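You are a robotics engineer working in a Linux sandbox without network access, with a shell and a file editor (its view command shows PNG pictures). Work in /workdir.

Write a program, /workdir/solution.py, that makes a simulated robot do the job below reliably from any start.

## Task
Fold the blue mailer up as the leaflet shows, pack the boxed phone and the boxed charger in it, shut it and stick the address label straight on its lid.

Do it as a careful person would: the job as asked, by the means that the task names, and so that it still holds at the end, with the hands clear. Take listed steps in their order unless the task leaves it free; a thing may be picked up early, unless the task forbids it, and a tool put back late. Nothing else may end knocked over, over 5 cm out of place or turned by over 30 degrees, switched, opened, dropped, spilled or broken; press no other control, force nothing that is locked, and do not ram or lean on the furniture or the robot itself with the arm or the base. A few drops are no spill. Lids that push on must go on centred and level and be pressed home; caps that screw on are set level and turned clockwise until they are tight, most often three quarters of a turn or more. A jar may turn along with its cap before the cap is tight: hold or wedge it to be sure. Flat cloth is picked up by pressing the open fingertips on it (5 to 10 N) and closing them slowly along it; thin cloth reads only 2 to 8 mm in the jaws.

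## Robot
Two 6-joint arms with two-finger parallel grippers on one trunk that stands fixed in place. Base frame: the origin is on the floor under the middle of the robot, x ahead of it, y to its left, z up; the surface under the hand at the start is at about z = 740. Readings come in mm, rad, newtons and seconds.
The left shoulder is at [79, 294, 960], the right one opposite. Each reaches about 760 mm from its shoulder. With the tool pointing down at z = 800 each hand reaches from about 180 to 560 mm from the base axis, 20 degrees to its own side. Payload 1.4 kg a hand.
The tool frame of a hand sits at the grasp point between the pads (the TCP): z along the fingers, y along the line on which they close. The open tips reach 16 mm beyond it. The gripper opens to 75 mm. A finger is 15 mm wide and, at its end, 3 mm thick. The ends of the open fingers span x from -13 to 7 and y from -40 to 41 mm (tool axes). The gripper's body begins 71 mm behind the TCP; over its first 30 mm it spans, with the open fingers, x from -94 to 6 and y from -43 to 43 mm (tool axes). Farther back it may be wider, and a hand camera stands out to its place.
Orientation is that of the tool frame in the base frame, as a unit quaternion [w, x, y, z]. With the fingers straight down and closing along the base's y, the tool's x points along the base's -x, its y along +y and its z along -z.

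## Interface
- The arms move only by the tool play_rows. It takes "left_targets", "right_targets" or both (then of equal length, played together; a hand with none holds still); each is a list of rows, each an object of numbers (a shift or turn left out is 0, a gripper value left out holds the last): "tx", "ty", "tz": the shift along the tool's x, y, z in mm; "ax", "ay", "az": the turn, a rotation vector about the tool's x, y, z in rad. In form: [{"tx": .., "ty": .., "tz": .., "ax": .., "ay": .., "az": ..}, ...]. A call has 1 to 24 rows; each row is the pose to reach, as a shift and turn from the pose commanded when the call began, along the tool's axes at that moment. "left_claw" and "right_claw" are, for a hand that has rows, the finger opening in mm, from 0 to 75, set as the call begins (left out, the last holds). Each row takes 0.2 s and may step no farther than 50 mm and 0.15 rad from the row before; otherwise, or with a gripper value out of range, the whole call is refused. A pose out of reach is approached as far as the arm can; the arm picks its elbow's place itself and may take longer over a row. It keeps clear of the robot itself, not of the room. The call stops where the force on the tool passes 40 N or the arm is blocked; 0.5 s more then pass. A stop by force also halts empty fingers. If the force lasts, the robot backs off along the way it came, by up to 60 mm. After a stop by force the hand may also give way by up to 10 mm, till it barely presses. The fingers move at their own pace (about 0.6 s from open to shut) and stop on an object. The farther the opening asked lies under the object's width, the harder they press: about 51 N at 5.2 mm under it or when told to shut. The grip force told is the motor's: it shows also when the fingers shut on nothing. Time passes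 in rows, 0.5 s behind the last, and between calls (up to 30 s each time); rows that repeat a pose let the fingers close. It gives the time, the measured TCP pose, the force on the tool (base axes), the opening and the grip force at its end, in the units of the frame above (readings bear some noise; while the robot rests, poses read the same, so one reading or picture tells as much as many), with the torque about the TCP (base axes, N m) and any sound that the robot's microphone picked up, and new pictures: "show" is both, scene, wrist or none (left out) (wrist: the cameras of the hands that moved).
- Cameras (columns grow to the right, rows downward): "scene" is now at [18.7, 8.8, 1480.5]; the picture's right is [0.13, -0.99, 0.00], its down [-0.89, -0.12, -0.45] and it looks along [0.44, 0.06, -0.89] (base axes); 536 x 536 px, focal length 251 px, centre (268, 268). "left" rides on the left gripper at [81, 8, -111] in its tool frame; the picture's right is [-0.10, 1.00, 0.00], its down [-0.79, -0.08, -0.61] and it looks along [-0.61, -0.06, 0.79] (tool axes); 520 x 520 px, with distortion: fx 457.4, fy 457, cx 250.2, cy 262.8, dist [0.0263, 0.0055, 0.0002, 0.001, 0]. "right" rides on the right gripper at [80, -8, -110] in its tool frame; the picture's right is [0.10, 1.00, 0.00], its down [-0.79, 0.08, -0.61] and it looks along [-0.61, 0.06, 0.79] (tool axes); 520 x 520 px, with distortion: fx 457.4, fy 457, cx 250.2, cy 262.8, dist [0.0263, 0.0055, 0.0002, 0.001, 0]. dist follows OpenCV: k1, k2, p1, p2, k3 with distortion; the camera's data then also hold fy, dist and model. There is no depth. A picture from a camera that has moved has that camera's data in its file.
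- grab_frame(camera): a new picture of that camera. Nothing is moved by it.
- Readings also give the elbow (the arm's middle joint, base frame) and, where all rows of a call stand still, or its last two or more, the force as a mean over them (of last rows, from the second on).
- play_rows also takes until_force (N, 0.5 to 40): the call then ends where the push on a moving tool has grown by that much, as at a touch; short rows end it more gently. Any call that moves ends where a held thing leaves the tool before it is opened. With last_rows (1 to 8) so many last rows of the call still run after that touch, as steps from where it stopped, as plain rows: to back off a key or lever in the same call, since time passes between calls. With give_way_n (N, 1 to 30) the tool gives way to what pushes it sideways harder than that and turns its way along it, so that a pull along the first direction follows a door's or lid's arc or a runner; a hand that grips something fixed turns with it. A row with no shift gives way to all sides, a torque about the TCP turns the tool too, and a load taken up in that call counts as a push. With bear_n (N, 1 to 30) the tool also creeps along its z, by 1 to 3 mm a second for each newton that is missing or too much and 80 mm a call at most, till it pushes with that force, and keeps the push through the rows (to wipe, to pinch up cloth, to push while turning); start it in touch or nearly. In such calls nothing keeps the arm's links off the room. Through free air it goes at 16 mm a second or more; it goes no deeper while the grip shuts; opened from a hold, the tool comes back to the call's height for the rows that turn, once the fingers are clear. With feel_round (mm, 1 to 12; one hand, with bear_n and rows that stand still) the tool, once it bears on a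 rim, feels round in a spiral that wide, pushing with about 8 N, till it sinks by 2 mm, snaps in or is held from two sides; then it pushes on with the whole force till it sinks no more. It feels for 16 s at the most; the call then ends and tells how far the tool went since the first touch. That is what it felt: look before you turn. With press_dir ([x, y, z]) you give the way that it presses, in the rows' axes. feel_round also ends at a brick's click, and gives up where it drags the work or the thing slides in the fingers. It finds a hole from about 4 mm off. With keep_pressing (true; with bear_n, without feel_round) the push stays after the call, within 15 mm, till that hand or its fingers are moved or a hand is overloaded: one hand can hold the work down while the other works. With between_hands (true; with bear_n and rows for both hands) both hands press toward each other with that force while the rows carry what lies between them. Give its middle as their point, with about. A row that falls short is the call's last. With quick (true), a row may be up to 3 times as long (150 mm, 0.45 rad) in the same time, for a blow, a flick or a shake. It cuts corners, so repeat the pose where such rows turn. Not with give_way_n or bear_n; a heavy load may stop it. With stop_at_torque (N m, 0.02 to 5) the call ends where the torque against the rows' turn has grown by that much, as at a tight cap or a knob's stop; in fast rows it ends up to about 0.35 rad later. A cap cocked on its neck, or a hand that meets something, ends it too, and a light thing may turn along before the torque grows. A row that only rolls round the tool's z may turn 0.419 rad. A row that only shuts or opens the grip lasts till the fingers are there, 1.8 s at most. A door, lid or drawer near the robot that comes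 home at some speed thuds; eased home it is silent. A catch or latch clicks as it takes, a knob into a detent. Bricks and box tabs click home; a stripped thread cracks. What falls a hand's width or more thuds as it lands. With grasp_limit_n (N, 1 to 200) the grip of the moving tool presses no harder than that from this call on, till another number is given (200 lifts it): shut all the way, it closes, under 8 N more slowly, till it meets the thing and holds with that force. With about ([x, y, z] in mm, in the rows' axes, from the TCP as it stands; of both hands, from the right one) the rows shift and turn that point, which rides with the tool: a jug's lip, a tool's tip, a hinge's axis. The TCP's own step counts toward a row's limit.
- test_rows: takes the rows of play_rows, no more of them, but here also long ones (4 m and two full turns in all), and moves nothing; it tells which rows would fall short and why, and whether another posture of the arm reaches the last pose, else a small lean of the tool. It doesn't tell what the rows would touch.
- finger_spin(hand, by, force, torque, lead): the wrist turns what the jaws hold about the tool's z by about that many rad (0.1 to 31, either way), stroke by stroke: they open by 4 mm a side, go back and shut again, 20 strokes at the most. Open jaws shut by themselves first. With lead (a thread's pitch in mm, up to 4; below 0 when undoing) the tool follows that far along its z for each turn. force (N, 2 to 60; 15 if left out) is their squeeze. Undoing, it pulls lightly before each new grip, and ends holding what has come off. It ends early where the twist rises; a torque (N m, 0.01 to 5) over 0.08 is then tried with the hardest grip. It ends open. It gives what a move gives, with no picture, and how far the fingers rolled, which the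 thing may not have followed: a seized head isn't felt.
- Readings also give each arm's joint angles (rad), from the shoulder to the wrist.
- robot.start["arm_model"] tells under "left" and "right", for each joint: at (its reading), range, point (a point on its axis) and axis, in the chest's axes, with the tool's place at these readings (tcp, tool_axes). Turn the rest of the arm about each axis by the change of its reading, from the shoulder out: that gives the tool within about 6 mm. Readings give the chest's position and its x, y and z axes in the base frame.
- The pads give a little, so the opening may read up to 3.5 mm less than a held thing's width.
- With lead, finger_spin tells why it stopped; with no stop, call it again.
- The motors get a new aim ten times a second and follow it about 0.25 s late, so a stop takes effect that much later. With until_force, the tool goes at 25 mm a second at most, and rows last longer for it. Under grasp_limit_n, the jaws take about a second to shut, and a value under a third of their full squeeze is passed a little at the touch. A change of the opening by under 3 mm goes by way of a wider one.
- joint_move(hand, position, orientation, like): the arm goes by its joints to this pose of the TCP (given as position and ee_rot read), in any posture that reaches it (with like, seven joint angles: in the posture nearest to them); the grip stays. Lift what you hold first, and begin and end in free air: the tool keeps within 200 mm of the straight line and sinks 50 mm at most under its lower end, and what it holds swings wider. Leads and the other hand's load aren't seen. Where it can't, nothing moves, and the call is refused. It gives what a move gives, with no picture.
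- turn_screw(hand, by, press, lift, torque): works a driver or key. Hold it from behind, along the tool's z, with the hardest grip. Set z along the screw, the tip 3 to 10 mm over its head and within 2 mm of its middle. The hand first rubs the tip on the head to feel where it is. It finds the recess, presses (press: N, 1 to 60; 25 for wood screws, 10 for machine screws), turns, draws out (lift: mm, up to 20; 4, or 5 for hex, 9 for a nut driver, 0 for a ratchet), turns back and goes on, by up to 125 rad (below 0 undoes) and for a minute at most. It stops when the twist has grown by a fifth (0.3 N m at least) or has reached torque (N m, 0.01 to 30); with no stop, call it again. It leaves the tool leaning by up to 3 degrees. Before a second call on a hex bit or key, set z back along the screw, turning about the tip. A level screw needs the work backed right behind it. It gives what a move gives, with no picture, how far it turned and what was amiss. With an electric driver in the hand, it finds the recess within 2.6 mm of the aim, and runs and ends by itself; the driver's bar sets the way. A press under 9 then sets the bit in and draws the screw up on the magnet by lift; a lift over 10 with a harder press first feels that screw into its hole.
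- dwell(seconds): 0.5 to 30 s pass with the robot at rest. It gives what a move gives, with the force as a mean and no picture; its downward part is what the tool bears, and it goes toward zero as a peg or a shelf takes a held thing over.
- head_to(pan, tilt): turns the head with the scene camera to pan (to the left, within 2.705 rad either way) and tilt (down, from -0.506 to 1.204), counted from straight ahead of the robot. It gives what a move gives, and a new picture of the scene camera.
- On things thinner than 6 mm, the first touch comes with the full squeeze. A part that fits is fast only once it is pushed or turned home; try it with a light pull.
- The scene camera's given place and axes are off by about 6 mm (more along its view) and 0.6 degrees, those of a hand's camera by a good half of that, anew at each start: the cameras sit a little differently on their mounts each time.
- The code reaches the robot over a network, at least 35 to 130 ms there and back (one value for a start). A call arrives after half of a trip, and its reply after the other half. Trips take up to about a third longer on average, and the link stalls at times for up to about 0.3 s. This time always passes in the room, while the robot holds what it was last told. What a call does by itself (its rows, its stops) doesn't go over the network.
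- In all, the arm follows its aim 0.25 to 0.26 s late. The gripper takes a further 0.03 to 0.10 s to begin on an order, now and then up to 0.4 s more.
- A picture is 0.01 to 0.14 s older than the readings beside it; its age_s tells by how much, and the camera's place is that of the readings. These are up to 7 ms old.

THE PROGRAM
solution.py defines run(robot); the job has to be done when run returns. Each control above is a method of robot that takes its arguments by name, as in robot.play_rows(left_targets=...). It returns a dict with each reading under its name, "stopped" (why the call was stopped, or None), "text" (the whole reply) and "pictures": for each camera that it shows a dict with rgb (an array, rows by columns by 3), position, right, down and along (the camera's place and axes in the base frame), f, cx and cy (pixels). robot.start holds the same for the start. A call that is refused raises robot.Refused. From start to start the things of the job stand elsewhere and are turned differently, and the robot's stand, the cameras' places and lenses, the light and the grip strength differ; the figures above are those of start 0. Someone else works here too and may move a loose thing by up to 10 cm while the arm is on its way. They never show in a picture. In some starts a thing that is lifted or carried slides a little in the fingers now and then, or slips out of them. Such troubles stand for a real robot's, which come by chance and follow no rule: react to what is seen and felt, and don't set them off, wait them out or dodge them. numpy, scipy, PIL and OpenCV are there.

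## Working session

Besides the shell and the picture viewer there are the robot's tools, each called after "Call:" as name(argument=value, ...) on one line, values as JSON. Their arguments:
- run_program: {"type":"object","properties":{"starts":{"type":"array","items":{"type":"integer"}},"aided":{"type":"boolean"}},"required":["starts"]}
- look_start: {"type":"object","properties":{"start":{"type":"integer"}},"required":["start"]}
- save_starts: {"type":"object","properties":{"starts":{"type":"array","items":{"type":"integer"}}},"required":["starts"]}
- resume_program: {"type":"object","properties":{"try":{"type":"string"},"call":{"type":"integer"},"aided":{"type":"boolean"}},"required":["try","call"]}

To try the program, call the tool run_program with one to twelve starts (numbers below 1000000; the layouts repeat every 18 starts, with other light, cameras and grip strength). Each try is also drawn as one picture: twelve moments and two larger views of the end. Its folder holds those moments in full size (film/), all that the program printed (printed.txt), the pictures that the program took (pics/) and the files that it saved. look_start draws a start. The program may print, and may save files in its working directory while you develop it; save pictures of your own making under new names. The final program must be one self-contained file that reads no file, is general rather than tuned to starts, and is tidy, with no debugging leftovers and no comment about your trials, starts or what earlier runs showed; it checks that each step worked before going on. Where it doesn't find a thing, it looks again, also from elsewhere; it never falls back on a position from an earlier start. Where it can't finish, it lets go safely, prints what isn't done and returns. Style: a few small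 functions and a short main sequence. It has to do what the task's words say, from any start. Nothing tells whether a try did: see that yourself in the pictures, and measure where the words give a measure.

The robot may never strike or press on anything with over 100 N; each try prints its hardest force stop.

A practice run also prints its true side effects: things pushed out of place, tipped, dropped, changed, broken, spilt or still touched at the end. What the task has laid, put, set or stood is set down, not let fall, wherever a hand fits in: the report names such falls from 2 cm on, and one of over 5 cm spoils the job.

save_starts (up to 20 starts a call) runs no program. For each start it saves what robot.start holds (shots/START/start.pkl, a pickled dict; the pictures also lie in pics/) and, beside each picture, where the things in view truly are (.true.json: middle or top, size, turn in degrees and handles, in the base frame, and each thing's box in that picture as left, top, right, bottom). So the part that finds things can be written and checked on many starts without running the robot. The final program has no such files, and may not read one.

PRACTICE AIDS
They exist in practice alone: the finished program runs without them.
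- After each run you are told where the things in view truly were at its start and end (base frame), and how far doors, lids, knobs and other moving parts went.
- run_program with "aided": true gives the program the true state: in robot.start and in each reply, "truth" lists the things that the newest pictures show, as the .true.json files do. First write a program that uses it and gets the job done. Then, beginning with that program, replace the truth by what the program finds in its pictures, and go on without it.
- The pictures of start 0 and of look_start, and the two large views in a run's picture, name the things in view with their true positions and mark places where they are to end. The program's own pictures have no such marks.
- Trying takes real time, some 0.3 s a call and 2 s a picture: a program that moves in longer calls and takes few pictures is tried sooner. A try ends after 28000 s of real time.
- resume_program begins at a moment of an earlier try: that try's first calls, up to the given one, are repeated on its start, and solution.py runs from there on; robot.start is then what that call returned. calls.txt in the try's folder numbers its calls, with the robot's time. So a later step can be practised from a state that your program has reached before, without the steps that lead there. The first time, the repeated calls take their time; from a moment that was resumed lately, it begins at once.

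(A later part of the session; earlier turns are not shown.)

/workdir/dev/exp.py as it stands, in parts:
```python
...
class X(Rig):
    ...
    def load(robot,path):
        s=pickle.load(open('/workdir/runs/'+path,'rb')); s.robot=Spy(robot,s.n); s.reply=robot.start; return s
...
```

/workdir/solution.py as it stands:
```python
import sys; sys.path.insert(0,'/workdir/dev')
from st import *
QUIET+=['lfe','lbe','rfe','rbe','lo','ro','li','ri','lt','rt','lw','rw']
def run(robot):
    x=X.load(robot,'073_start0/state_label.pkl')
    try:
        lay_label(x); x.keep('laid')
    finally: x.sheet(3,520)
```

View /workdir/v/s0.png

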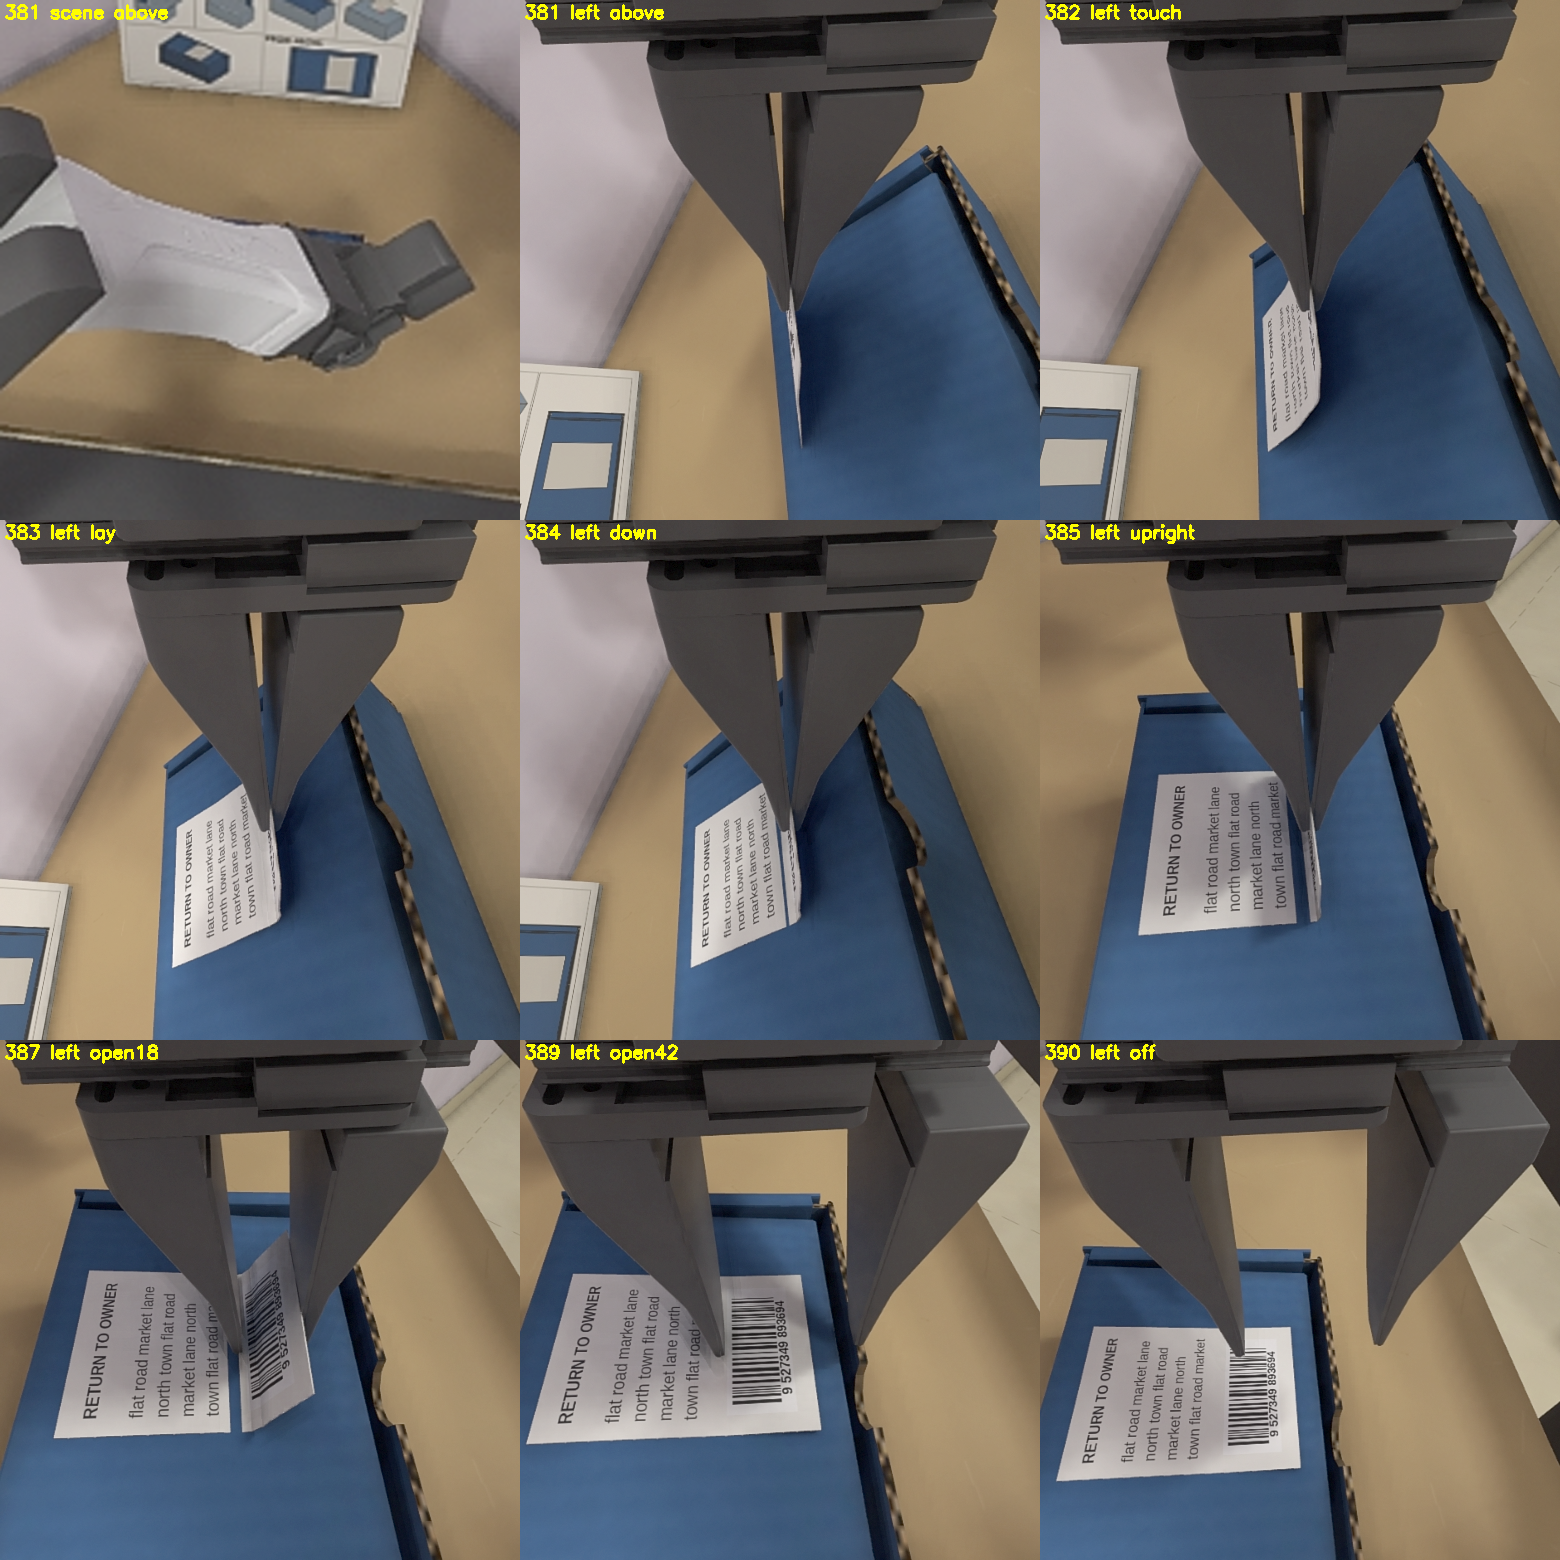

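```bash
cd /workdir; cat dev/vis0.py dev/tmpl.py dev/errm.py dev/mkcal.py; python3 -c "
import cv2,numpy as np
ims=[cv2.imread(f'shots/{k}/pics/000_scene.png')[90:370,60:480] for k in range(18)]+[np.zeros((280,420,3),np.uint8)]*2
cv2.imwrite('v/a.png',np.vstack([np.hstack(ims[i:i+4]) for i in range(0,20,4)]))
"
```

```text
import cv2, numpy as np
from kin import *
def cam_frame(pic):
    R=np.array([pic['right'],pic['down'],pic['along']]).T
    return frame(Rot.from_matrix(R).as_matrix(),pic['position'])
def project(pic,T,P):
    c=apply(inv(T),P); z=np.maximum(c[...,2],1e-3); x,y=c[...,0]/z,c[...,1]/z
    k1,k2,p1,p2,k3=pic.get('dist',np.zeros(5))
    r2=np.minimum(x*x+y*y,4); g=1+r2*(k1+r2*(k2+r2*k3))
    u=x*g+2*p1*x*y+p2*(r2+2*x*x); v=y*g+p1*(r2+2*y*y)+2*p2*x*y
    return np.stack([pic['f']*u+pic['cx'],pic.get('fy',pic['f'])*v+pic['cy']],-1)
def rectify(pic,T,xr=(-130,285),yr=(-240,240),z=3,s=2.):
    X,Y=np.meshgrid(np.arange(xr[1],xr[0],-1/s),np.arange(yr[1],yr[0],-1/s),indexing='ij')
    uv=project(pic,T,np.stack([X,Y,X*0+z],-1)).astype(np.float32)
    return cv2.remap(pic['rgb'],uv[...,0],uv[...,1],cv2.INTER_CUBIC)
import sys; sys.path.insert(0,'/workdir/dev')
from raw import *; from vis0 import *
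from scipy.optimize import least_squares
from scipy.ndimage import map_coordinates
HALF=[(-103.7,0),(-104.7,5),(-107,8.3),(-110.5,10.2),(-114.6,10.7),(-114.6,90),None,(-112.8,92),(-111.5,112),(-98,137),(-57,137),None,(-53,139),(-53,156.3),None,(-48.4,158),(-46,223.3),(-12,223.3),None,(12,223.3),(46,223.3),(48.4,158),None,(53,156.3),(53,139),None,(57,137),(98,137),(111.5,112),(112.5,98),None,(120.3,97),(127.3,110.5),(139.5,124),(158,136),(188.3,136),(206.3,85),None,(217,77.3),(251,77.3),(261,74.3),(268,67.3),(271,57),(271,0)]
def samples(half=HALF,step=3.):
    P,N=[],[]
    for a,b in zip(half,half[1:]):
        if a is None or b is None: continue
        a,b=np.array(a,float),np.array(b,float); l=np.linalg.norm(b-a); n=max(1,int(l/step)); d=(b-a)/l
        for t in (np.arange(n)+.5)/n:
            for s in (1,-1):
                P.append([*(a+t*(b-a))*[1,s],3]); N.append([-d[1],d[0]*s,0])
    return np.array(P),np.array(N)
def creases():
    P,N=[],[]
    for x,w in ((-51.6,85),(51.6,85),(114.2,78),(215,74)):
        for y in np.arange(-w,w,6): P.append([x,y,3]);N.append([1,0,0])
    for y,a,b in ((93.2,-48,-14),(93.2,14,48),(90,-110,-58),(90,58,110),(82.5,120,205)):
        for x in np.arange(a,b,6):
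            for s in (1,-1): P.append([x,y*s,3]);N.append([0,1,0])
    return np.array(P,float),np.array(N,float)
def maps(pic):
    im=cv2.GaussianBlur(pic['rgb'].astype(np.float32),(0,0),.7)
    return (im[...,2]-im[...,0])/(im.sum(-1)+30), im
def look(pic,T,P,N,reach,m):
    uv=project(pic,T,P); t=project(pic,T,P+np.cross(N,[0,0,1])*.5)-uv; o=project(pic,T,P+N*.5)-uv
    n=np.stack([-t[:,1],t[:,0]],1); n/=np.linalg.norm(n,axis=1)[:,None]+1e-9; n*=np.sign((n*o).sum(1))[:,None]
    s=np.arange(-reach-3,reach+3.01,.5); Q=uv[:,None]+n[:,None]*s[None,:,None]
    return uv,n,s,map_coordinates(m,[Q[...,1],Q[...,0]],order=1,cval=np.nan)
def fit(pic,T,use_crease=True,reaches=(45,30,20,12,8,5,4,3,3),half=HALF):
    b,im=maps(pic); P,N=samples(half); C,CN=creases()
    for reach in reaches:
        uv,n,s,v=look(pic,T,P,N,reach,b); _,_,_,vb=look(pic,T,P,N,reach,im[...,2]-im[...,0]*.5)
        g=vb[:,:-2]-vb[:,2:]; 
        ok=np.zeros_like(g,bool); ok[:,5:-5]=(v[:,:-12]>.1)&(v[:,12:]<.03)
        ok&=(np.fmin.accumulate(v[:,::-1],1)[:,::-1][:,1:-1]<(-.08 if reach>6 else 0.0))
        g=np.where(ok,np.nan_to_num(g),0); k=(g*(1-.5*np.abs(s[1:-1])/(reach+3))).argmax(1); good=g.max(1)>4
        i=np.arange(len(k)); k=np.clip(k,2,g.shape[1]-3); w=g[i[:,None],k[:,None]+np.arange(-2,3)]; off=s[1:-1][k]+.5*(w@np.arange(-2,3))/(w.sum(1)+1e-9)
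        PP,tg,nn,W=P[good],(uv+n*off[:,None])[good],n[good],np.ones(good.sum())
        ne=good.sum()
        if use_crease and reach<=8:
            uv,n,s,v=look(pic,T,C,CN,reach+4,cv2.GaussianBlur(im[...,2],(0,0),1.3)); _,_,_,vb=look(pic,T,C,CN,reach+4,b)
            g=(v[:,:-16]+v[:,16:])/2-v[:,8:-8]; gd=(np.nan_to_num(vb).min(1)>.12)&(np.nan_to_num(g).max(1)>3); off=s[8:-8][np.nan_to_num(g).argmax(1)]
            PP=np.r_[PP,C[gd]];tg=np.r_[tg,(uv+n*off[:,None])[gd]];nn=np.r_[nn,n[gd]];W=np.r_[W,np.ones(gd.sum())*use_crease]
        if len(PP)<10: return T,None
        c=PP.mean(0); A=frame(p=c)
        mk=lambda x: A@twist(x*[1,1,1,.005,.005,.005])@inv(A)@T
        r=least_squares(lambda x: np.r_[W*((project(pic,mk(x),PP)-tg)*nn).sum(1),x*(.5 if reach>15 else .05)],np.zeros(6),loss='cauchy',f_scale=max(reach/4,.7))
        T=mk(r.x)
    res=r.fun[:len(PP)]
    return T,dict(n=ne,nc=len(PP)-ne,mad=np.median(np.abs(res[:ne])),res=res,P=PP,ne=ne)
if __name__=='__main__':
    acc=[];out={}
    for run,M in (('003_start0',frame(rz(np.radians(4.4)),[376,36,740])),('003_start3',frame(rz(np.radians(-6)),[367,50,740]))):
        L=pickle.load(open(f'/workdir/runs/{run}/log.pkl','rb'))
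        for k,e in enumerate(L):
            if e['tag']!='cal': continue
            h,pic=list(e['r']['pictures'].items())[0]
            T0=inv(M)@cam_frame(pic); T,info=fit(pic,T0)
            out[run,k]=(T,info)
            if info and info['mad']<1 and info['n']>100:
                im=rectify(pic,T,s=3).astype(np.float32); bl=(im[...,2]-im[...,0])/(im.sum(-1)+30)
                bad=cv2.morphologyEx((np.abs(bl)<.06).astype(np.uint8),cv2.MORPH_OPEN,np.ones((15,15)))
                bad=cv2.dilate(bad,np.ones((21,21)))>0
                acc.append(np.where(bad[...,None],0,im).astype(np.uint8))
    print(len(acc),np.round([v[1]['mad'] for v in out.values() if v[1]],1))
    S=sum(a.astype(np.float32) for a in acc); n=sum((a.sum(-1)>0).astype(np.float32) for a in acc)
    im=(S/np.maximum(n,1)[...,None]*1.4).clip(0,255).astype(np.uint8)[:,:,::-1].copy()
    cv2.imwrite('/workdir/v/mosaic.png',im)
    for p in HALF:
        if p:
            for s in (1,-1): cv2.circle(im,(round((240-p[1]*s)*3),round((285-p[0])*3)),2,(0,0,255),-1)
    cv2.imwrite('/workdir/v/a.png',im)
    pickle.dump(out,open('/workdir/dev/fits.pkl','wb'))
import sys; sys.path.insert(0,'/workdir/dev')
from raw import *; from vis0 import *; from tmpl import samples
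from scipy.optimize import least_squares
np.set_printoptions(precision=2,suppress=True,linewidth=200)
F=pickle.load(open('/workdir/dev/fits.pkl','rb'))
for run,M in (('003_start0',frame(rz(np.radians(4.4)),[376,36,740])),('003_start3',frame(rz(np.radians(-6)),[367,50,740]))):
    L=pickle.load(open(f'/workdir/runs/{run}/log.pkl','rb'))
    for h in SIDE:
        D=[]
        for k,e in enumerate(L):
            if e['tag']=='cal' and h in e['r']['pictures']:
                T,info=F[run,k]; pic=e['r']['pictures'][h]
                if not info or info['mad']>.7 or info['n']<120: continue
                q=ik(h,tool(e['r'],h)); qc=ik(h,e['cmd'][h]); q0=joints(L[k-1]['r'],h)
                D.append(dict(q=q,e=qc-q,s=np.sign(q-q0),X=inv(tool(e['r'],h))@cam_frame(pic),T=M@T,P=apply(M,info['P'][::5]),pic=pic,k=k))
        def grav(q):
            pts,ax,T=chain(h,q); ms=[(1.4,(pts[1]+pts[2])/2,2),(1.0,(pts[2]+pts[3])/2,3),(.5,(pts[3]+pts[4])/2,4),(.9,apply(T,[-35,0,-115]),6)]
            return np.array([sum(ax[j]@np.cross(p-pts[j],[0,0,-m*9.81e-3]) for m,p,n in ms if j<n) for j in range(6)])
        for d in D: d['g']=grav(d['q'])
        def model(x,d):
            q=d['q']+x[:6]*.01+x[12:18]*.001*d['g']+x[18:24]*.001*d['s']+x[24:30]*.001*np.tanh(d['g']*5)+x[36:42]*.001*(d['q']-[.4,.4,1.5,1.2,1.57,0])
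            return twist(x[30:36]*[1,1,1,.001,.001,.001])@fk(h,q)@twist(x[6:12]*[1,1,1,.001,.001,.001])@d['X']
        def res(x):
            return np.concatenate([(project(d['pic'],model(x,d),d['P'])-project(d['pic'],d['T'],d['P'])).ravel()*3/np.sqrt(len(d['P'])) for d in D])
        print(run,h,len(D))
        for name,idx in (('none',[]),('off',range(6)),('off+cam',range(12)),('+flex',range(18)),('+lash dir',range(24)),('+lash grav',[*range(18),*range(24,30)]),('+base',[*range(18),*range(24,36)]),('all',range(42))):
            idx=list(idx); x=np.zeros(42)
            def f(v):
                x[idx]=v; return np.r_[res(x),v*.1]
            if idx: r=least_squares(f,np.zeros(len(idx)),loss='soft_l1'); x[idx]=r.x
            tip=np.array([apply(d['T']@inv(d['X']),[0,0,0])-apply(model(x,d)@inv(d['X']),[0,0,0]) for d in D])
            ang=np.degrees([gap(d['T'],model(x,d))[1] for d in D])
            print(f'  {name:10s} px {np.sqrt((res(x)**2).sum()/9/len(D)):.2f} tip',np.sqrt((tip**2).mean(0)),'ang %.2f'%np.median(ang), x[idx].round(1) if name in('+flex','all') else '')
import sys; sys.path.insert(0,'/workdir/dev')
from raw import *; from vis0 import *; from ctl import *
from scipy.optimize import least_squares
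np.set_printoptions(precision=2,suppress=True,linewidth=200)
F=pickle.load(open('/workdir/dev/fits.pkl','rb')); out={}
for run,M in (('003_start0',frame(rz(np.radians(4.4)),[376,36,740])),('003_start3',frame(rz(np.radians(-6)),[367,50,740]))):
    L=pickle.load(open(f'/workdir/runs/{run}/log.pkl','rb')); D=[]
    for k,e in enumerate(L):
        if e['tag']=='cal':
            h,pic=list(e['r']['pictures'].items())[0]; T,info=F[run,k]
            if not info or info['mad']>.4 or info['n']<120: continue
            q=ik(h,tool(e['r'],h)); qc=ik(h,e['cmd'][h])
            D.append(dict(h=h,q=q,way=np.clip((qc-q)/DRAG,-1,1),X=inv(tool(e['r'],h))@cam_frame(pic),T=T,P=info['P'][::8],pic=pic))
    n=len(ARM_SPREAD)
    def parts(x): return {'left':x[:n]*ARM_SPREAD,'right':x[n:2*n]*ARM_SPREAD},M@twist([x[-3]*.5,x[-2]*.5,0,0,0,x[-1]*.004])
    def cam(E,d): return true_tool(d['h'],d['q'],d['way'],E[d['h']])@twist(E[d['h']][-6:])@d['X']
    def res(x):
        E,MM=parts(x)
        return np.concatenate([(project(d['pic'],inv(MM)@cam(E,d),d['P'])-project(d['pic'],d['T'],d['P'])).ravel()*2/np.sqrt(len(d['P'])) for d in D]+[x])
    r=least_squares(res,np.zeros(2*n+3),loss='soft_l1'); E,MM=parts(r.x)
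    tip=np.array([apply(MM@d['T']@inv(d['X']),[0,0,0])-apply(cam(E,d)@inv(d['X']),[0,0,0]) for d in D])
    print(run,np.sqrt((tip**2).mean(0)),r.x[:n],r.x[n:],sep='\n')
    out[run[4:]]=(E,MM)
pickle.dump(out,open('/workdir/dev/cal.pkl','wb'))
```

View /workdir/v/a.png

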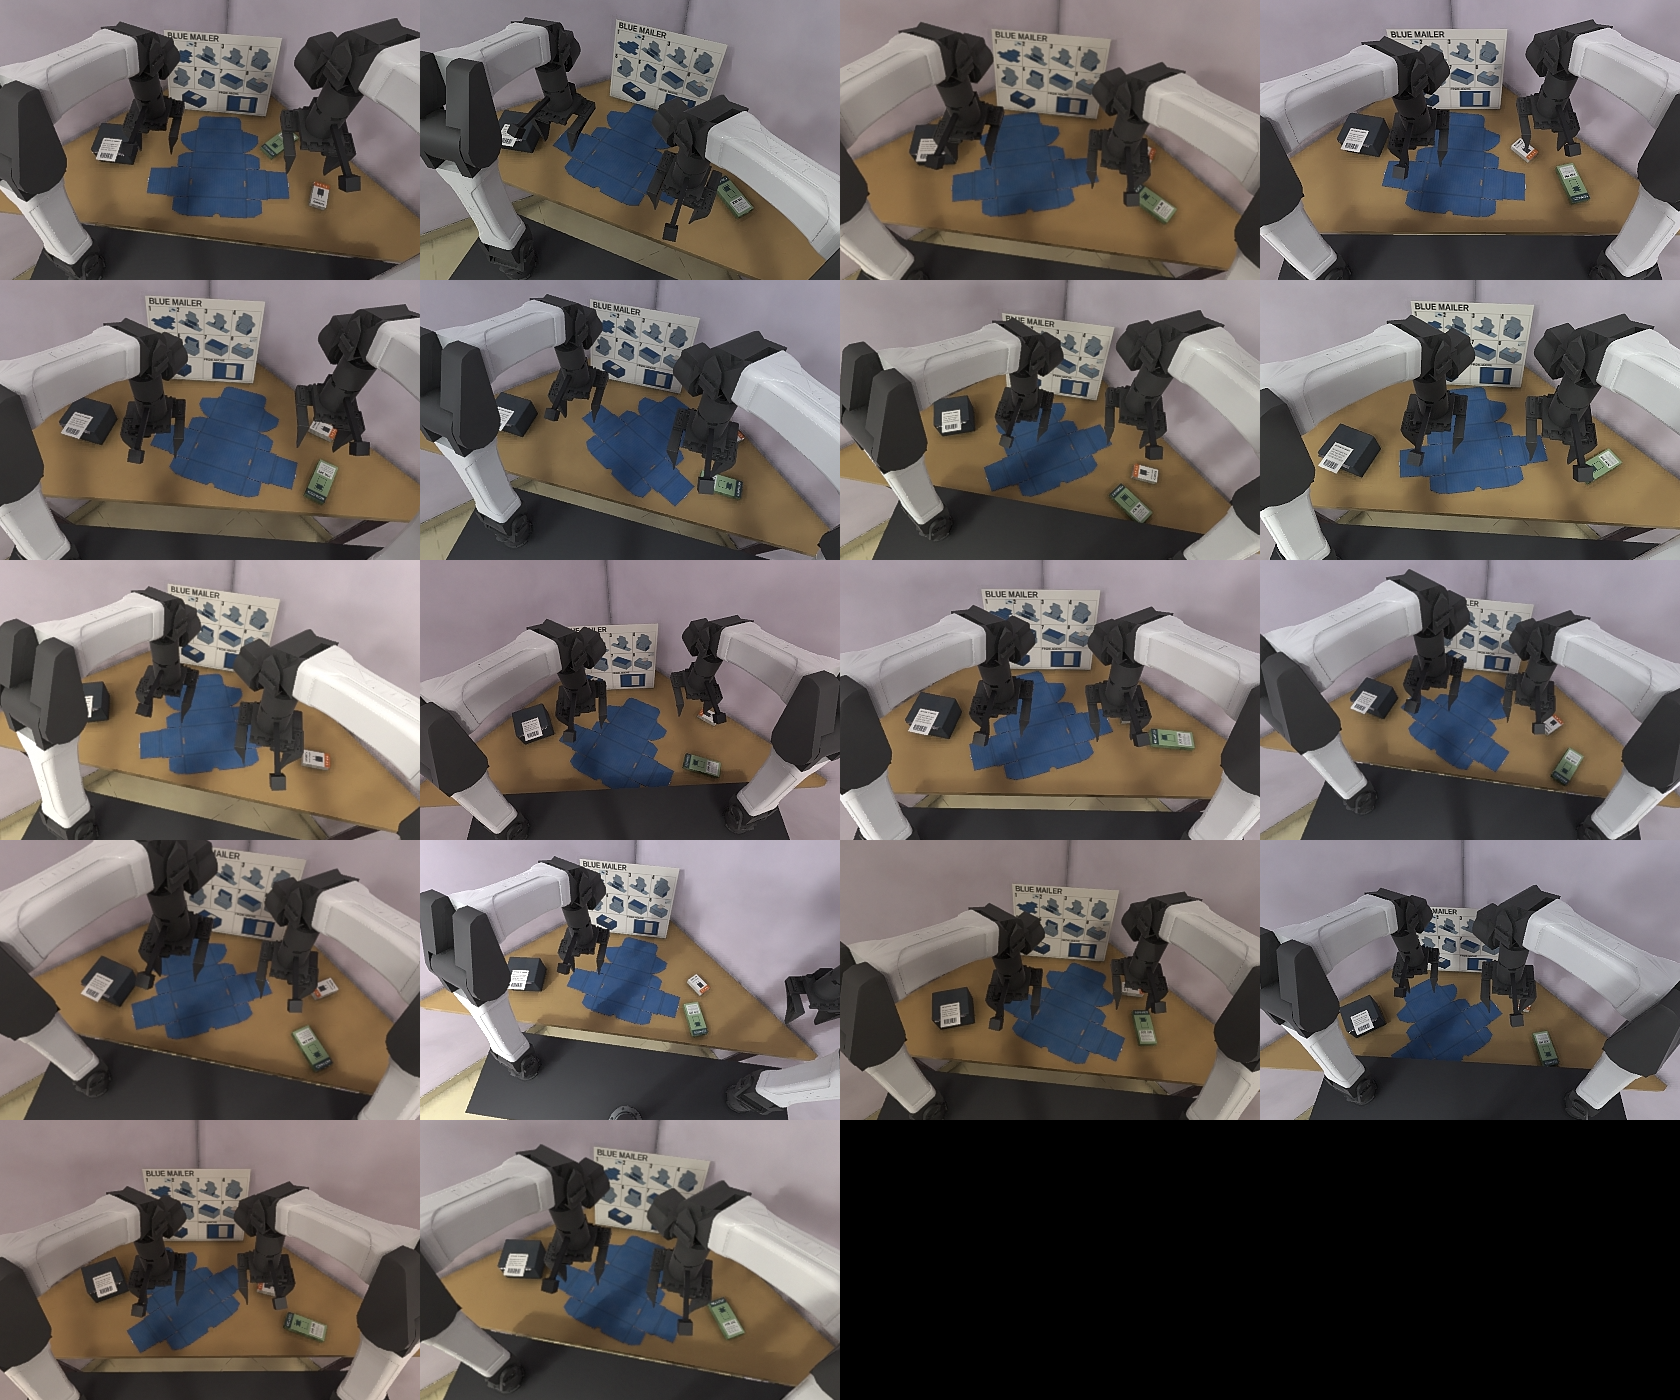

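```bash
cd /workdir; cat runs/*/log.txt runs/*/printed.txt 2>/dev/null | grep '^   !' | sed -E 's/[0-9]+(\.[0-9]+)?/N/g' | sort | uniq -c | sort -rn | cut -c1-420 | head -30; python3 -c "
import json,pickle,numpy as np
S={}
for k in range(18):
    d=json.load(open(f'shots/{k}/pics/000_scene.true.json'))
    for t in d['things']:
        if 'mailer ' not in t['name'] or 'leaflet' in t['name']: S.setdefault(t['name'],set()).add((tuple(t['size']),tuple(t['foot_top_z'])))
    s=pickle.load(open(f'shots/{k}/start.pkl','rb'))
    T={t['name']:t for t in d['things']}
    for c in ('left','right'):
        T.update({t['name']:t for t in json.load(open(f'shots/{k}/pics/000_{c}.true.json'))['things']})
    m=T['blue mailer']['centre']; l=T.get('mailer leaflet')
    print(k,m[:2],l and (np.array(l['centre'][:2])-m[:2],l['yaw']),s['left_position'],s['right_position'],s['head pan, tilt'],round(s['pictures']['scene']['f']),np.round(s['pictures']['scene']['position']),s['pictures']['scene']['rgb'].shape)
for k,v in S.items(): print(k,v)
print(s.keys(), s['pictures']['left'].keys(), s['pictures']['scene'].keys())
"; cat runs/003_start0/solution.py 2>/dev/null | head -60
```

```text
      8    ! N ['the right forearm leant on something, up to N N']
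      8    ! N ['stops so far: N, the hardest at N N']
      6    ! N ['right hand out of reach, approached as far as the arm can: row N (row N: the arm would meet the other arm; short by N mm and N rad)']
      6    ! N ['left hand out of reach, approached as far as the arm can: row N (row N: the arm would meet the other arm; short by N mm and N rad)']
      4    ! N ['stopped in row N (right hand): the force on the tool passed its limit at N N (the readings are from after the stop); the commanded pose is now the measured one']
      4    ! N ['stopped in row N (left hand): the force on the tool passed its limit at N N (the readings are from after the stop); the commanded pose is now the measured one']
      4    ! N ['heard: click']
      4    ! N ["left hand out of reach, approached as far as the arm can: row N (row N: the arm would meet the robot's body; short by N mm and N rad)"]
      3    ! N ["right hand out of reach, approached as far as the arm can: row N (row N: the arm would meet the robot's body; short by N mm and N rad)"]
      2    ! N ['the right forearm leant on something, up to N N', 'stopped in row N (right hand): the arm was blocked; the commanded pose is now the measured one']
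      2    ! N ['stopped in row N (right hand): the arm was blocked (hand on something outside); the commanded pose is now the measured one']
      2    ! N ['stopped in row N (left hand): the held thing left the tool; the commanded pose is now the measured one']
      2    ! N ['right hand out of reach, approached as far as the arm can: row N (row N: the arm would meet the other arm; short by N mm and N rad)', 'the right forearm leant on something, up to N N']
      1    ! N ['the right forearm leant on something, up to N N', 'stops so far: N', 'stopped in row N (right hand): the arm was blocked; the commanded pose is now the measured one']
      1    ! N ['the left forearm leant on something, up to N N']
      1    ! N ['stops so far: N, the hardest at N N', 'stopped in row N (left hand): the force on the tool passed its limit at N N (the readings are from after the stop); the commanded pose is now the measured one']
      1    ! N ['stops so far: N']
      1    ! N ['stopped in row N (right hand): the held thing left the tool; the commanded pose is now the measured one']
      1    ! N ['stopped in row N (left hand): the arm was blocked; the commanded pose is now the measured one']
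0 [376.0, 36.0] None [348.2, 189.7, 956.3] [296.4, -152.3, 1017.5] [0.136, 1.107] 251 [  19.    9. 1480.] (536, 536, 3)
1 [463.0, 248.0] None [341.8, 342.7, 955.7] [271.3, 17.3, 955.7] [0.384, 1.03] 274 [  20.   27. 1486.] (536, 536, 3)
2 [428.0, 134.0] None [328.4, 218.1, 984.8] [318.8, -94.7, 955.7] [0.127, 1.051] 275 [  23.    9. 1484.] (536, 536, 3)
3 [367.0, 50.0] None [312.3, 114.3, 955.8] [354.1, -173.8, 955.5] [0.005, 1.114] 255 [  19.    0. 1480.] (536, 536, 3)
4 [440.0, -14.0] None [307.3, 129.7, 955.9] [338.0, -205.6, 986.9] [0.066, 1.068] 277 [  22.    5. 1483.] (536, 536, 3)
5 [419.0, 102.0] None [366.1, 240.6, 954.7] [268.0, -55.0, 1004.9] [0.281, 1.107] 249 [  17.   18. 1481.] (536, 536, 3)
6 [364.0, 65.0] None [309.4, 124.0, 956.3] [310.4, -120.6, 1002.1] [0.175, 1.141] 233 [  16.   11. 1478.] (536, 536, 3)
7 [420.0, 10.0] None [320.7, 90.5, 956.8] [295.3, -154.2, 988.0] [0.066, 1.091] 267 [  20.    4. 1482.] (536, 536, 3)
8 [440.0, 92.0] None [354.7, 178.7, 956.0] [269.5, -50.2, 986.6] [0.215, 1.035] 266 [  23.   15. 1485.] (536, 536, 3)
9 [317.0, 37.0] None [312.3, 106.3, 983.2] [359.3, -216.4, 955.9] [-0.044, 1.103] 211 [  20.   -3. 1481.] (536, 536, 3)
10 [416.0, 26.0] None [318.6, 105.1, 955.6] [306.0, -136.3, 955.9] [0.007, 1.079] 267 [  21.    0. 1482.] (536, 536, 3)
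11 [371.0, 120.0] None [303.6, 135.9, 1006.6] [320.9, -95.7, 955.5] [0.152, 1.154] 214 [  15.    9. 1478.] (536, 536, 3)
12 [390.0, 119.0] None [296.2, 149.9, 1024.8] [323.1, -79.7, 956.0] [0.213, 1.162] 258 [  14.   13. 1477.] (536, 536, 3)
13 [410.0, 77.0] None [353.4, 173.8, 955.3] [279.3, -441.6, 952.6] [0.136, 1.201] 207 [  12.    8. 1475.] (536, 536, 3)
14 [403.0, 11.0] None [306.4, 126.3, 955.6] [359.2, -167.1, 955.5] [0.098, 1.084] 237 [  21.    6. 1482.] (536, 536, 3)
15 [295.0, 89.0] None [355.8, 168.0, 955.7] [261.8, -74.8, 1017.2] [0.063, 1.133] 202 [  17.    4. 1479.] (536, 536, 3)
16 [413.0, 56.0] None [312.9, 114.7, 955.8] [311.8, -124.1, 956.5] [-0.014, 1.061] 241 [ 2.200e+01 -1.000e+00  1.483e+03] (536, 536, 3)
17 [362.0, 111.0] None [290.2, 168.5, 987.1] [264.9, -57.9, 987.2] [0.19, 1.11] 252 [  18.   12. 1480.] (536, 536, 3)
blue mailer {((186.0, 103.0, 3.0), (740.0, 743.0))}
boxed phone {((56.0, 128.0, 19.0), (740.0, 759.0))}
boxed charger {((46.0, 78.0, 20.0), (740.0, 760.0))}
address label {((60.0, 80.0, 0.0), (815.0, 816.0))}
label feeder {((120.0, 118.0, 75.0), (740.0, 815.0))}
dict_keys(['stopped', 'text', 'clock', 'left_position', 'left_ee_rot', 'left_contact_force', 'left_ft_torque', 'left_width', 'left_finger_force', 'left_joint angles', 'left_elbow', 'right_position', 'right_ee_rot', 'right_contact_force', 'right_ft_torque', 'right_width', 'right_finger_force', 'right_joint angles', 'right_elbow', 'chest position', 'chest axes', 'head pan, tilt', 'pictures', 'arm_model']) dict_keys(['position', 'right', 'down', 'along', 'f', 'cx', 'cy', 'fy', 'dist', 'model', 'age_s', 'rgb']) dict_keys(['position', 'right', 'down', 'along', 'f', 'cx', 'cy', 'age_s', 'rgb'])
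import sys; sys.path.insert(0,'/workdir/dev')
from raw import *
def run(robot):
    b=Raw(robot); rng=np.random.default_rng(1)
    m=[t for t in robot.start['truth'] if t['name']=='blue mailer'][0]
    c=np.array(m['centre'],float)
    park={h:frame(DOWN,[280,330*s,1000]) for h,s in SIDE.items()}
    b.go('park',show='scene',**park)
    for h,s in SIDE.items():
        n=0
        while n<24:
            R=rz(rng.uniform(-1.5,1.0)*s)@ry(rng.uniform(-0.4,0.6))@rx(rng.uniform(-0.5,0.5))@DOWN
            aim=c+[rng.uniform(-40,80),rng.uniform(-80,80),0]
            d=R@np.array([-0.45,0,0.89]); dist=rng.uniform(220,380)
            p=aim-d*dist-R@[81,0,-111]
            T=frame(R,p)
            if p[2]<810 or p[0]>520 or p[0]<200 or p[1]*s<-120: continue
            if min(margin(h,blend(b.cmd[h],T,t)) for t in np.linspace(0,1,12))<0.12: continue
            if abs(ik(h,T)[5]-ik(h,b.cmd[h])[5])>2.2: continue
            b.go('cal',show='wrist',**{h:T}); n+=1
        b.go('park',**{h:park[h]})
    b.save()
```

```bash
cd /workdir/dev; cat > t.py <<'EOF'
import pickle,json,cv2,numpy as np
from vis0 import *
np.set_printoptions(precision=2,suppress=True,linewidth=200)
tiles=[]
for k in range(18):
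    s=pickle.load(open(f'../shots/{k}/start.pkl','rb')); o=f'{k:2d}'
    for c in ('scene','left','right'):
        p=s['pictures'][c]; rgb=cv2.GaussianBlur(p['rgb'].astype(np.float32),(0,0),.8)
        L=np.log(rgb+8); br=L[...,2]-L[...,0]; gm=L[...,1]-(L[...,0]+L[...,2])/2
        if c=='scene': br,gm,L=br[150:330,100:440],gm[150:330,100:440],L[150:330,100:440]
        t=br<-.35; b=br>.4
        o+=f' | T {np.percentile(br[t],[3,50,97])} g{np.percentile(gm[t],[3,97])}' + (f' B {np.percentile(br[b],[10,50])}' if b.sum()>500 else '')
    print(o)
for k in (0,3,5,6,7,9,10,11,14,15,16,17):
    s=pickle.load(open(f'../shots/{k}/start.pkl','rb')); tiles.append(cv2.resize(s['pictures']['right']['rgb'][::-1,::-1,::-1],(390,390),interpolation=cv2.INTER_AREA))
cv2.imwrite('../v/a.png',np.vstack([np.hstack(tiles[i:i+4]) for i in (0,4,8)]))
EOF
python3 t.py
```

```text
 0 | T [-0.6  -0.58 -0.4 ] g[0.03 0.08] B [0.58 0.66] | T [-0.62 -0.6  -0.49] g[0.06 0.1 ] B [0.59 0.65] | T [-0.63 -0.61 -0.49] g[0.04 0.09] B [0.59 0.65]
 1 | T [-0.56 -0.55 -0.38] g[0.05 0.1 ] B [0.57 0.69] | T [-0.55 -0.53 -0.5 ] g[0.06 0.1 ] B [0.64 0.7 ] | T [-0.5  -0.48 -0.39] g[0.06 0.1 ] B [0.68 0.76]
 2 | T [-0.67 -0.65 -0.4 ] g[0.03 0.09] B [0.52 0.58] | T [-0.58 -0.56 -0.43] g[0.08 0.13] B [0.63 0.68] | T [-0.56 -0.55 -0.52] g[0.07 0.11] B [0.64 0.7 ]
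 3 | T [-0.56 -0.55 -0.4 ] g[0.03 0.09] B [0.58 0.69] | T [-0.52 -0.49 -0.4 ] g[0.06 0.1 ] B [0.67 0.73] | T [-0.55 -0.53 -0.48] g[0.05 0.1 ] B [0.66 0.72]
 4 | T [-0.6  -0.59 -0.37] g[0.03 0.09] B [0.57 0.65] | T [-0.61 -0.6  -0.47] g[0.05 0.1 ] B [0.58 0.64] | T [-0.6  -0.58 -0.48] g[0.06 0.1 ] B [0.62 0.67]
 5 | T [-0.52 -0.51 -0.39] g[0.04 0.08] B [0.59 0.73] | T [-0.58 -0.56 -0.52] g[0.06 0.09] B [0.62 0.68] | T [-0.48 -0.45 -0.42] g[0.05 0.1 ] B [0.72 0.78]
 6 | T [-0.62 -0.6  -0.4 ] g[0.04 0.1 ] B [0.53 0.63] | T [-0.63 -0.6  -0.47] g[0.05 0.1 ] B [0.58 0.64] | T [-0.65 -0.63 -0.54] g[0.05 0.1 ] B [0.56 0.62]
 7 | T [-0.56 -0.55 -0.4 ] g[0.06 0.11] B [0.56 0.69] | T [-0.61 -0.58 -0.45] g[0.05 0.11] B [0.58 0.63] | T [-0.59 -0.56 -0.52] g[0.05 0.1 ] B [0.61 0.67]
 8 | T [-0.63 -0.61 -0.36] g[0.03 0.1 ] B [0.52 0.62] | T [-0.68 -0.66 -0.5 ] g[0.05 0.1 ] B [0.51 0.57] | T [-0.69 -0.66 -0.36] g[0.05 0.09] B [0.51 0.56]
 9 | T [-0.62 -0.6  -0.4 ] g[-0.    0.06] B [0.55 0.63] | T [-0.6  -0.58 -0.46] g[0.04 0.08] B [0.61 0.67] | T [-0.57 -0.55 -0.51] g[0.03 0.07] B [0.64 0.7 ]
10 | T [-0.59 -0.58 -0.4 ] g[0.03 0.09] B [0.54 0.65] | T [-0.6  -0.57 -0.44] g[0.04 0.09] B [0.6  0.65] | T [-0.6  -0.57 -0.54] g[0.05 0.1 ] B [0.62 0.68]
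11 | T [-0.55 -0.53 -0.39] g[0.03 0.08] B [0.58 0.7 ] | T [-0.54 -0.53 -0.45] g[0.06 0.1 ] B [0.66 0.72] | T [-0.61 -0.59 -0.54] g[0.05 0.1 ] B [0.6  0.66]
12 | T [-0.65 -0.64 -0.42] g[0.02 0.08] B [0.51 0.59] | T [-0.6  -0.58 -0.46] g[0.05 0.1 ] B [0.59 0.65] | T [-0.61 -0.59 -0.54] g[0.06 0.1 ] B [0.59 0.64]
13 | T [-0.55 -0.54 -0.39] g[0.03 0.09] B [0.59 0.69] | T [-0.61 -0.58 -0.47] g[0.06 0.09] B [0.58 0.64] | T [-0.69 -0.67 -0.42] g[0.03 0.08]
14 | T [-0.69 -0.67 -0.38] g[0.03 0.1 ] B [0.51 0.57] | T [-0.7  -0.68 -0.57] g[0.06 0.11] B [0.51 0.57] | T [-0.72 -0.7  -0.51] g[0.05 0.1 ] B [0.5  0.55]
15 | T [-0.53 -0.51 -0.38] g[0.03 0.08] B [0.59 0.72] | T [-0.55 -0.54 -0.44] g[0.05 0.09] B [0.64 0.7 ] | T [-0.52 -0.51 -0.48] g[0.07 0.11] B [0.69 0.75]
16 | T [-0.7  -0.68 -0.41] g[0.01 0.08] B [0.48 0.54] | T [-0.7  -0.68 -0.49] g[0.04 0.11] B [0.51 0.56] | T [-0.73 -0.71 -0.59] g[0.04 0.09] B [0.48 0.54]
17 | T [-0.62 -0.6  -0.41] g[0.04 0.1 ] B [0.54 0.63] | T [-0.62 -0.6  -0.46] g[0.05 0.11] B [0.58 0.64] | T [-0.61 -0.59 -0.48] g[0.05 0.11] B [0.59 0.65]
```

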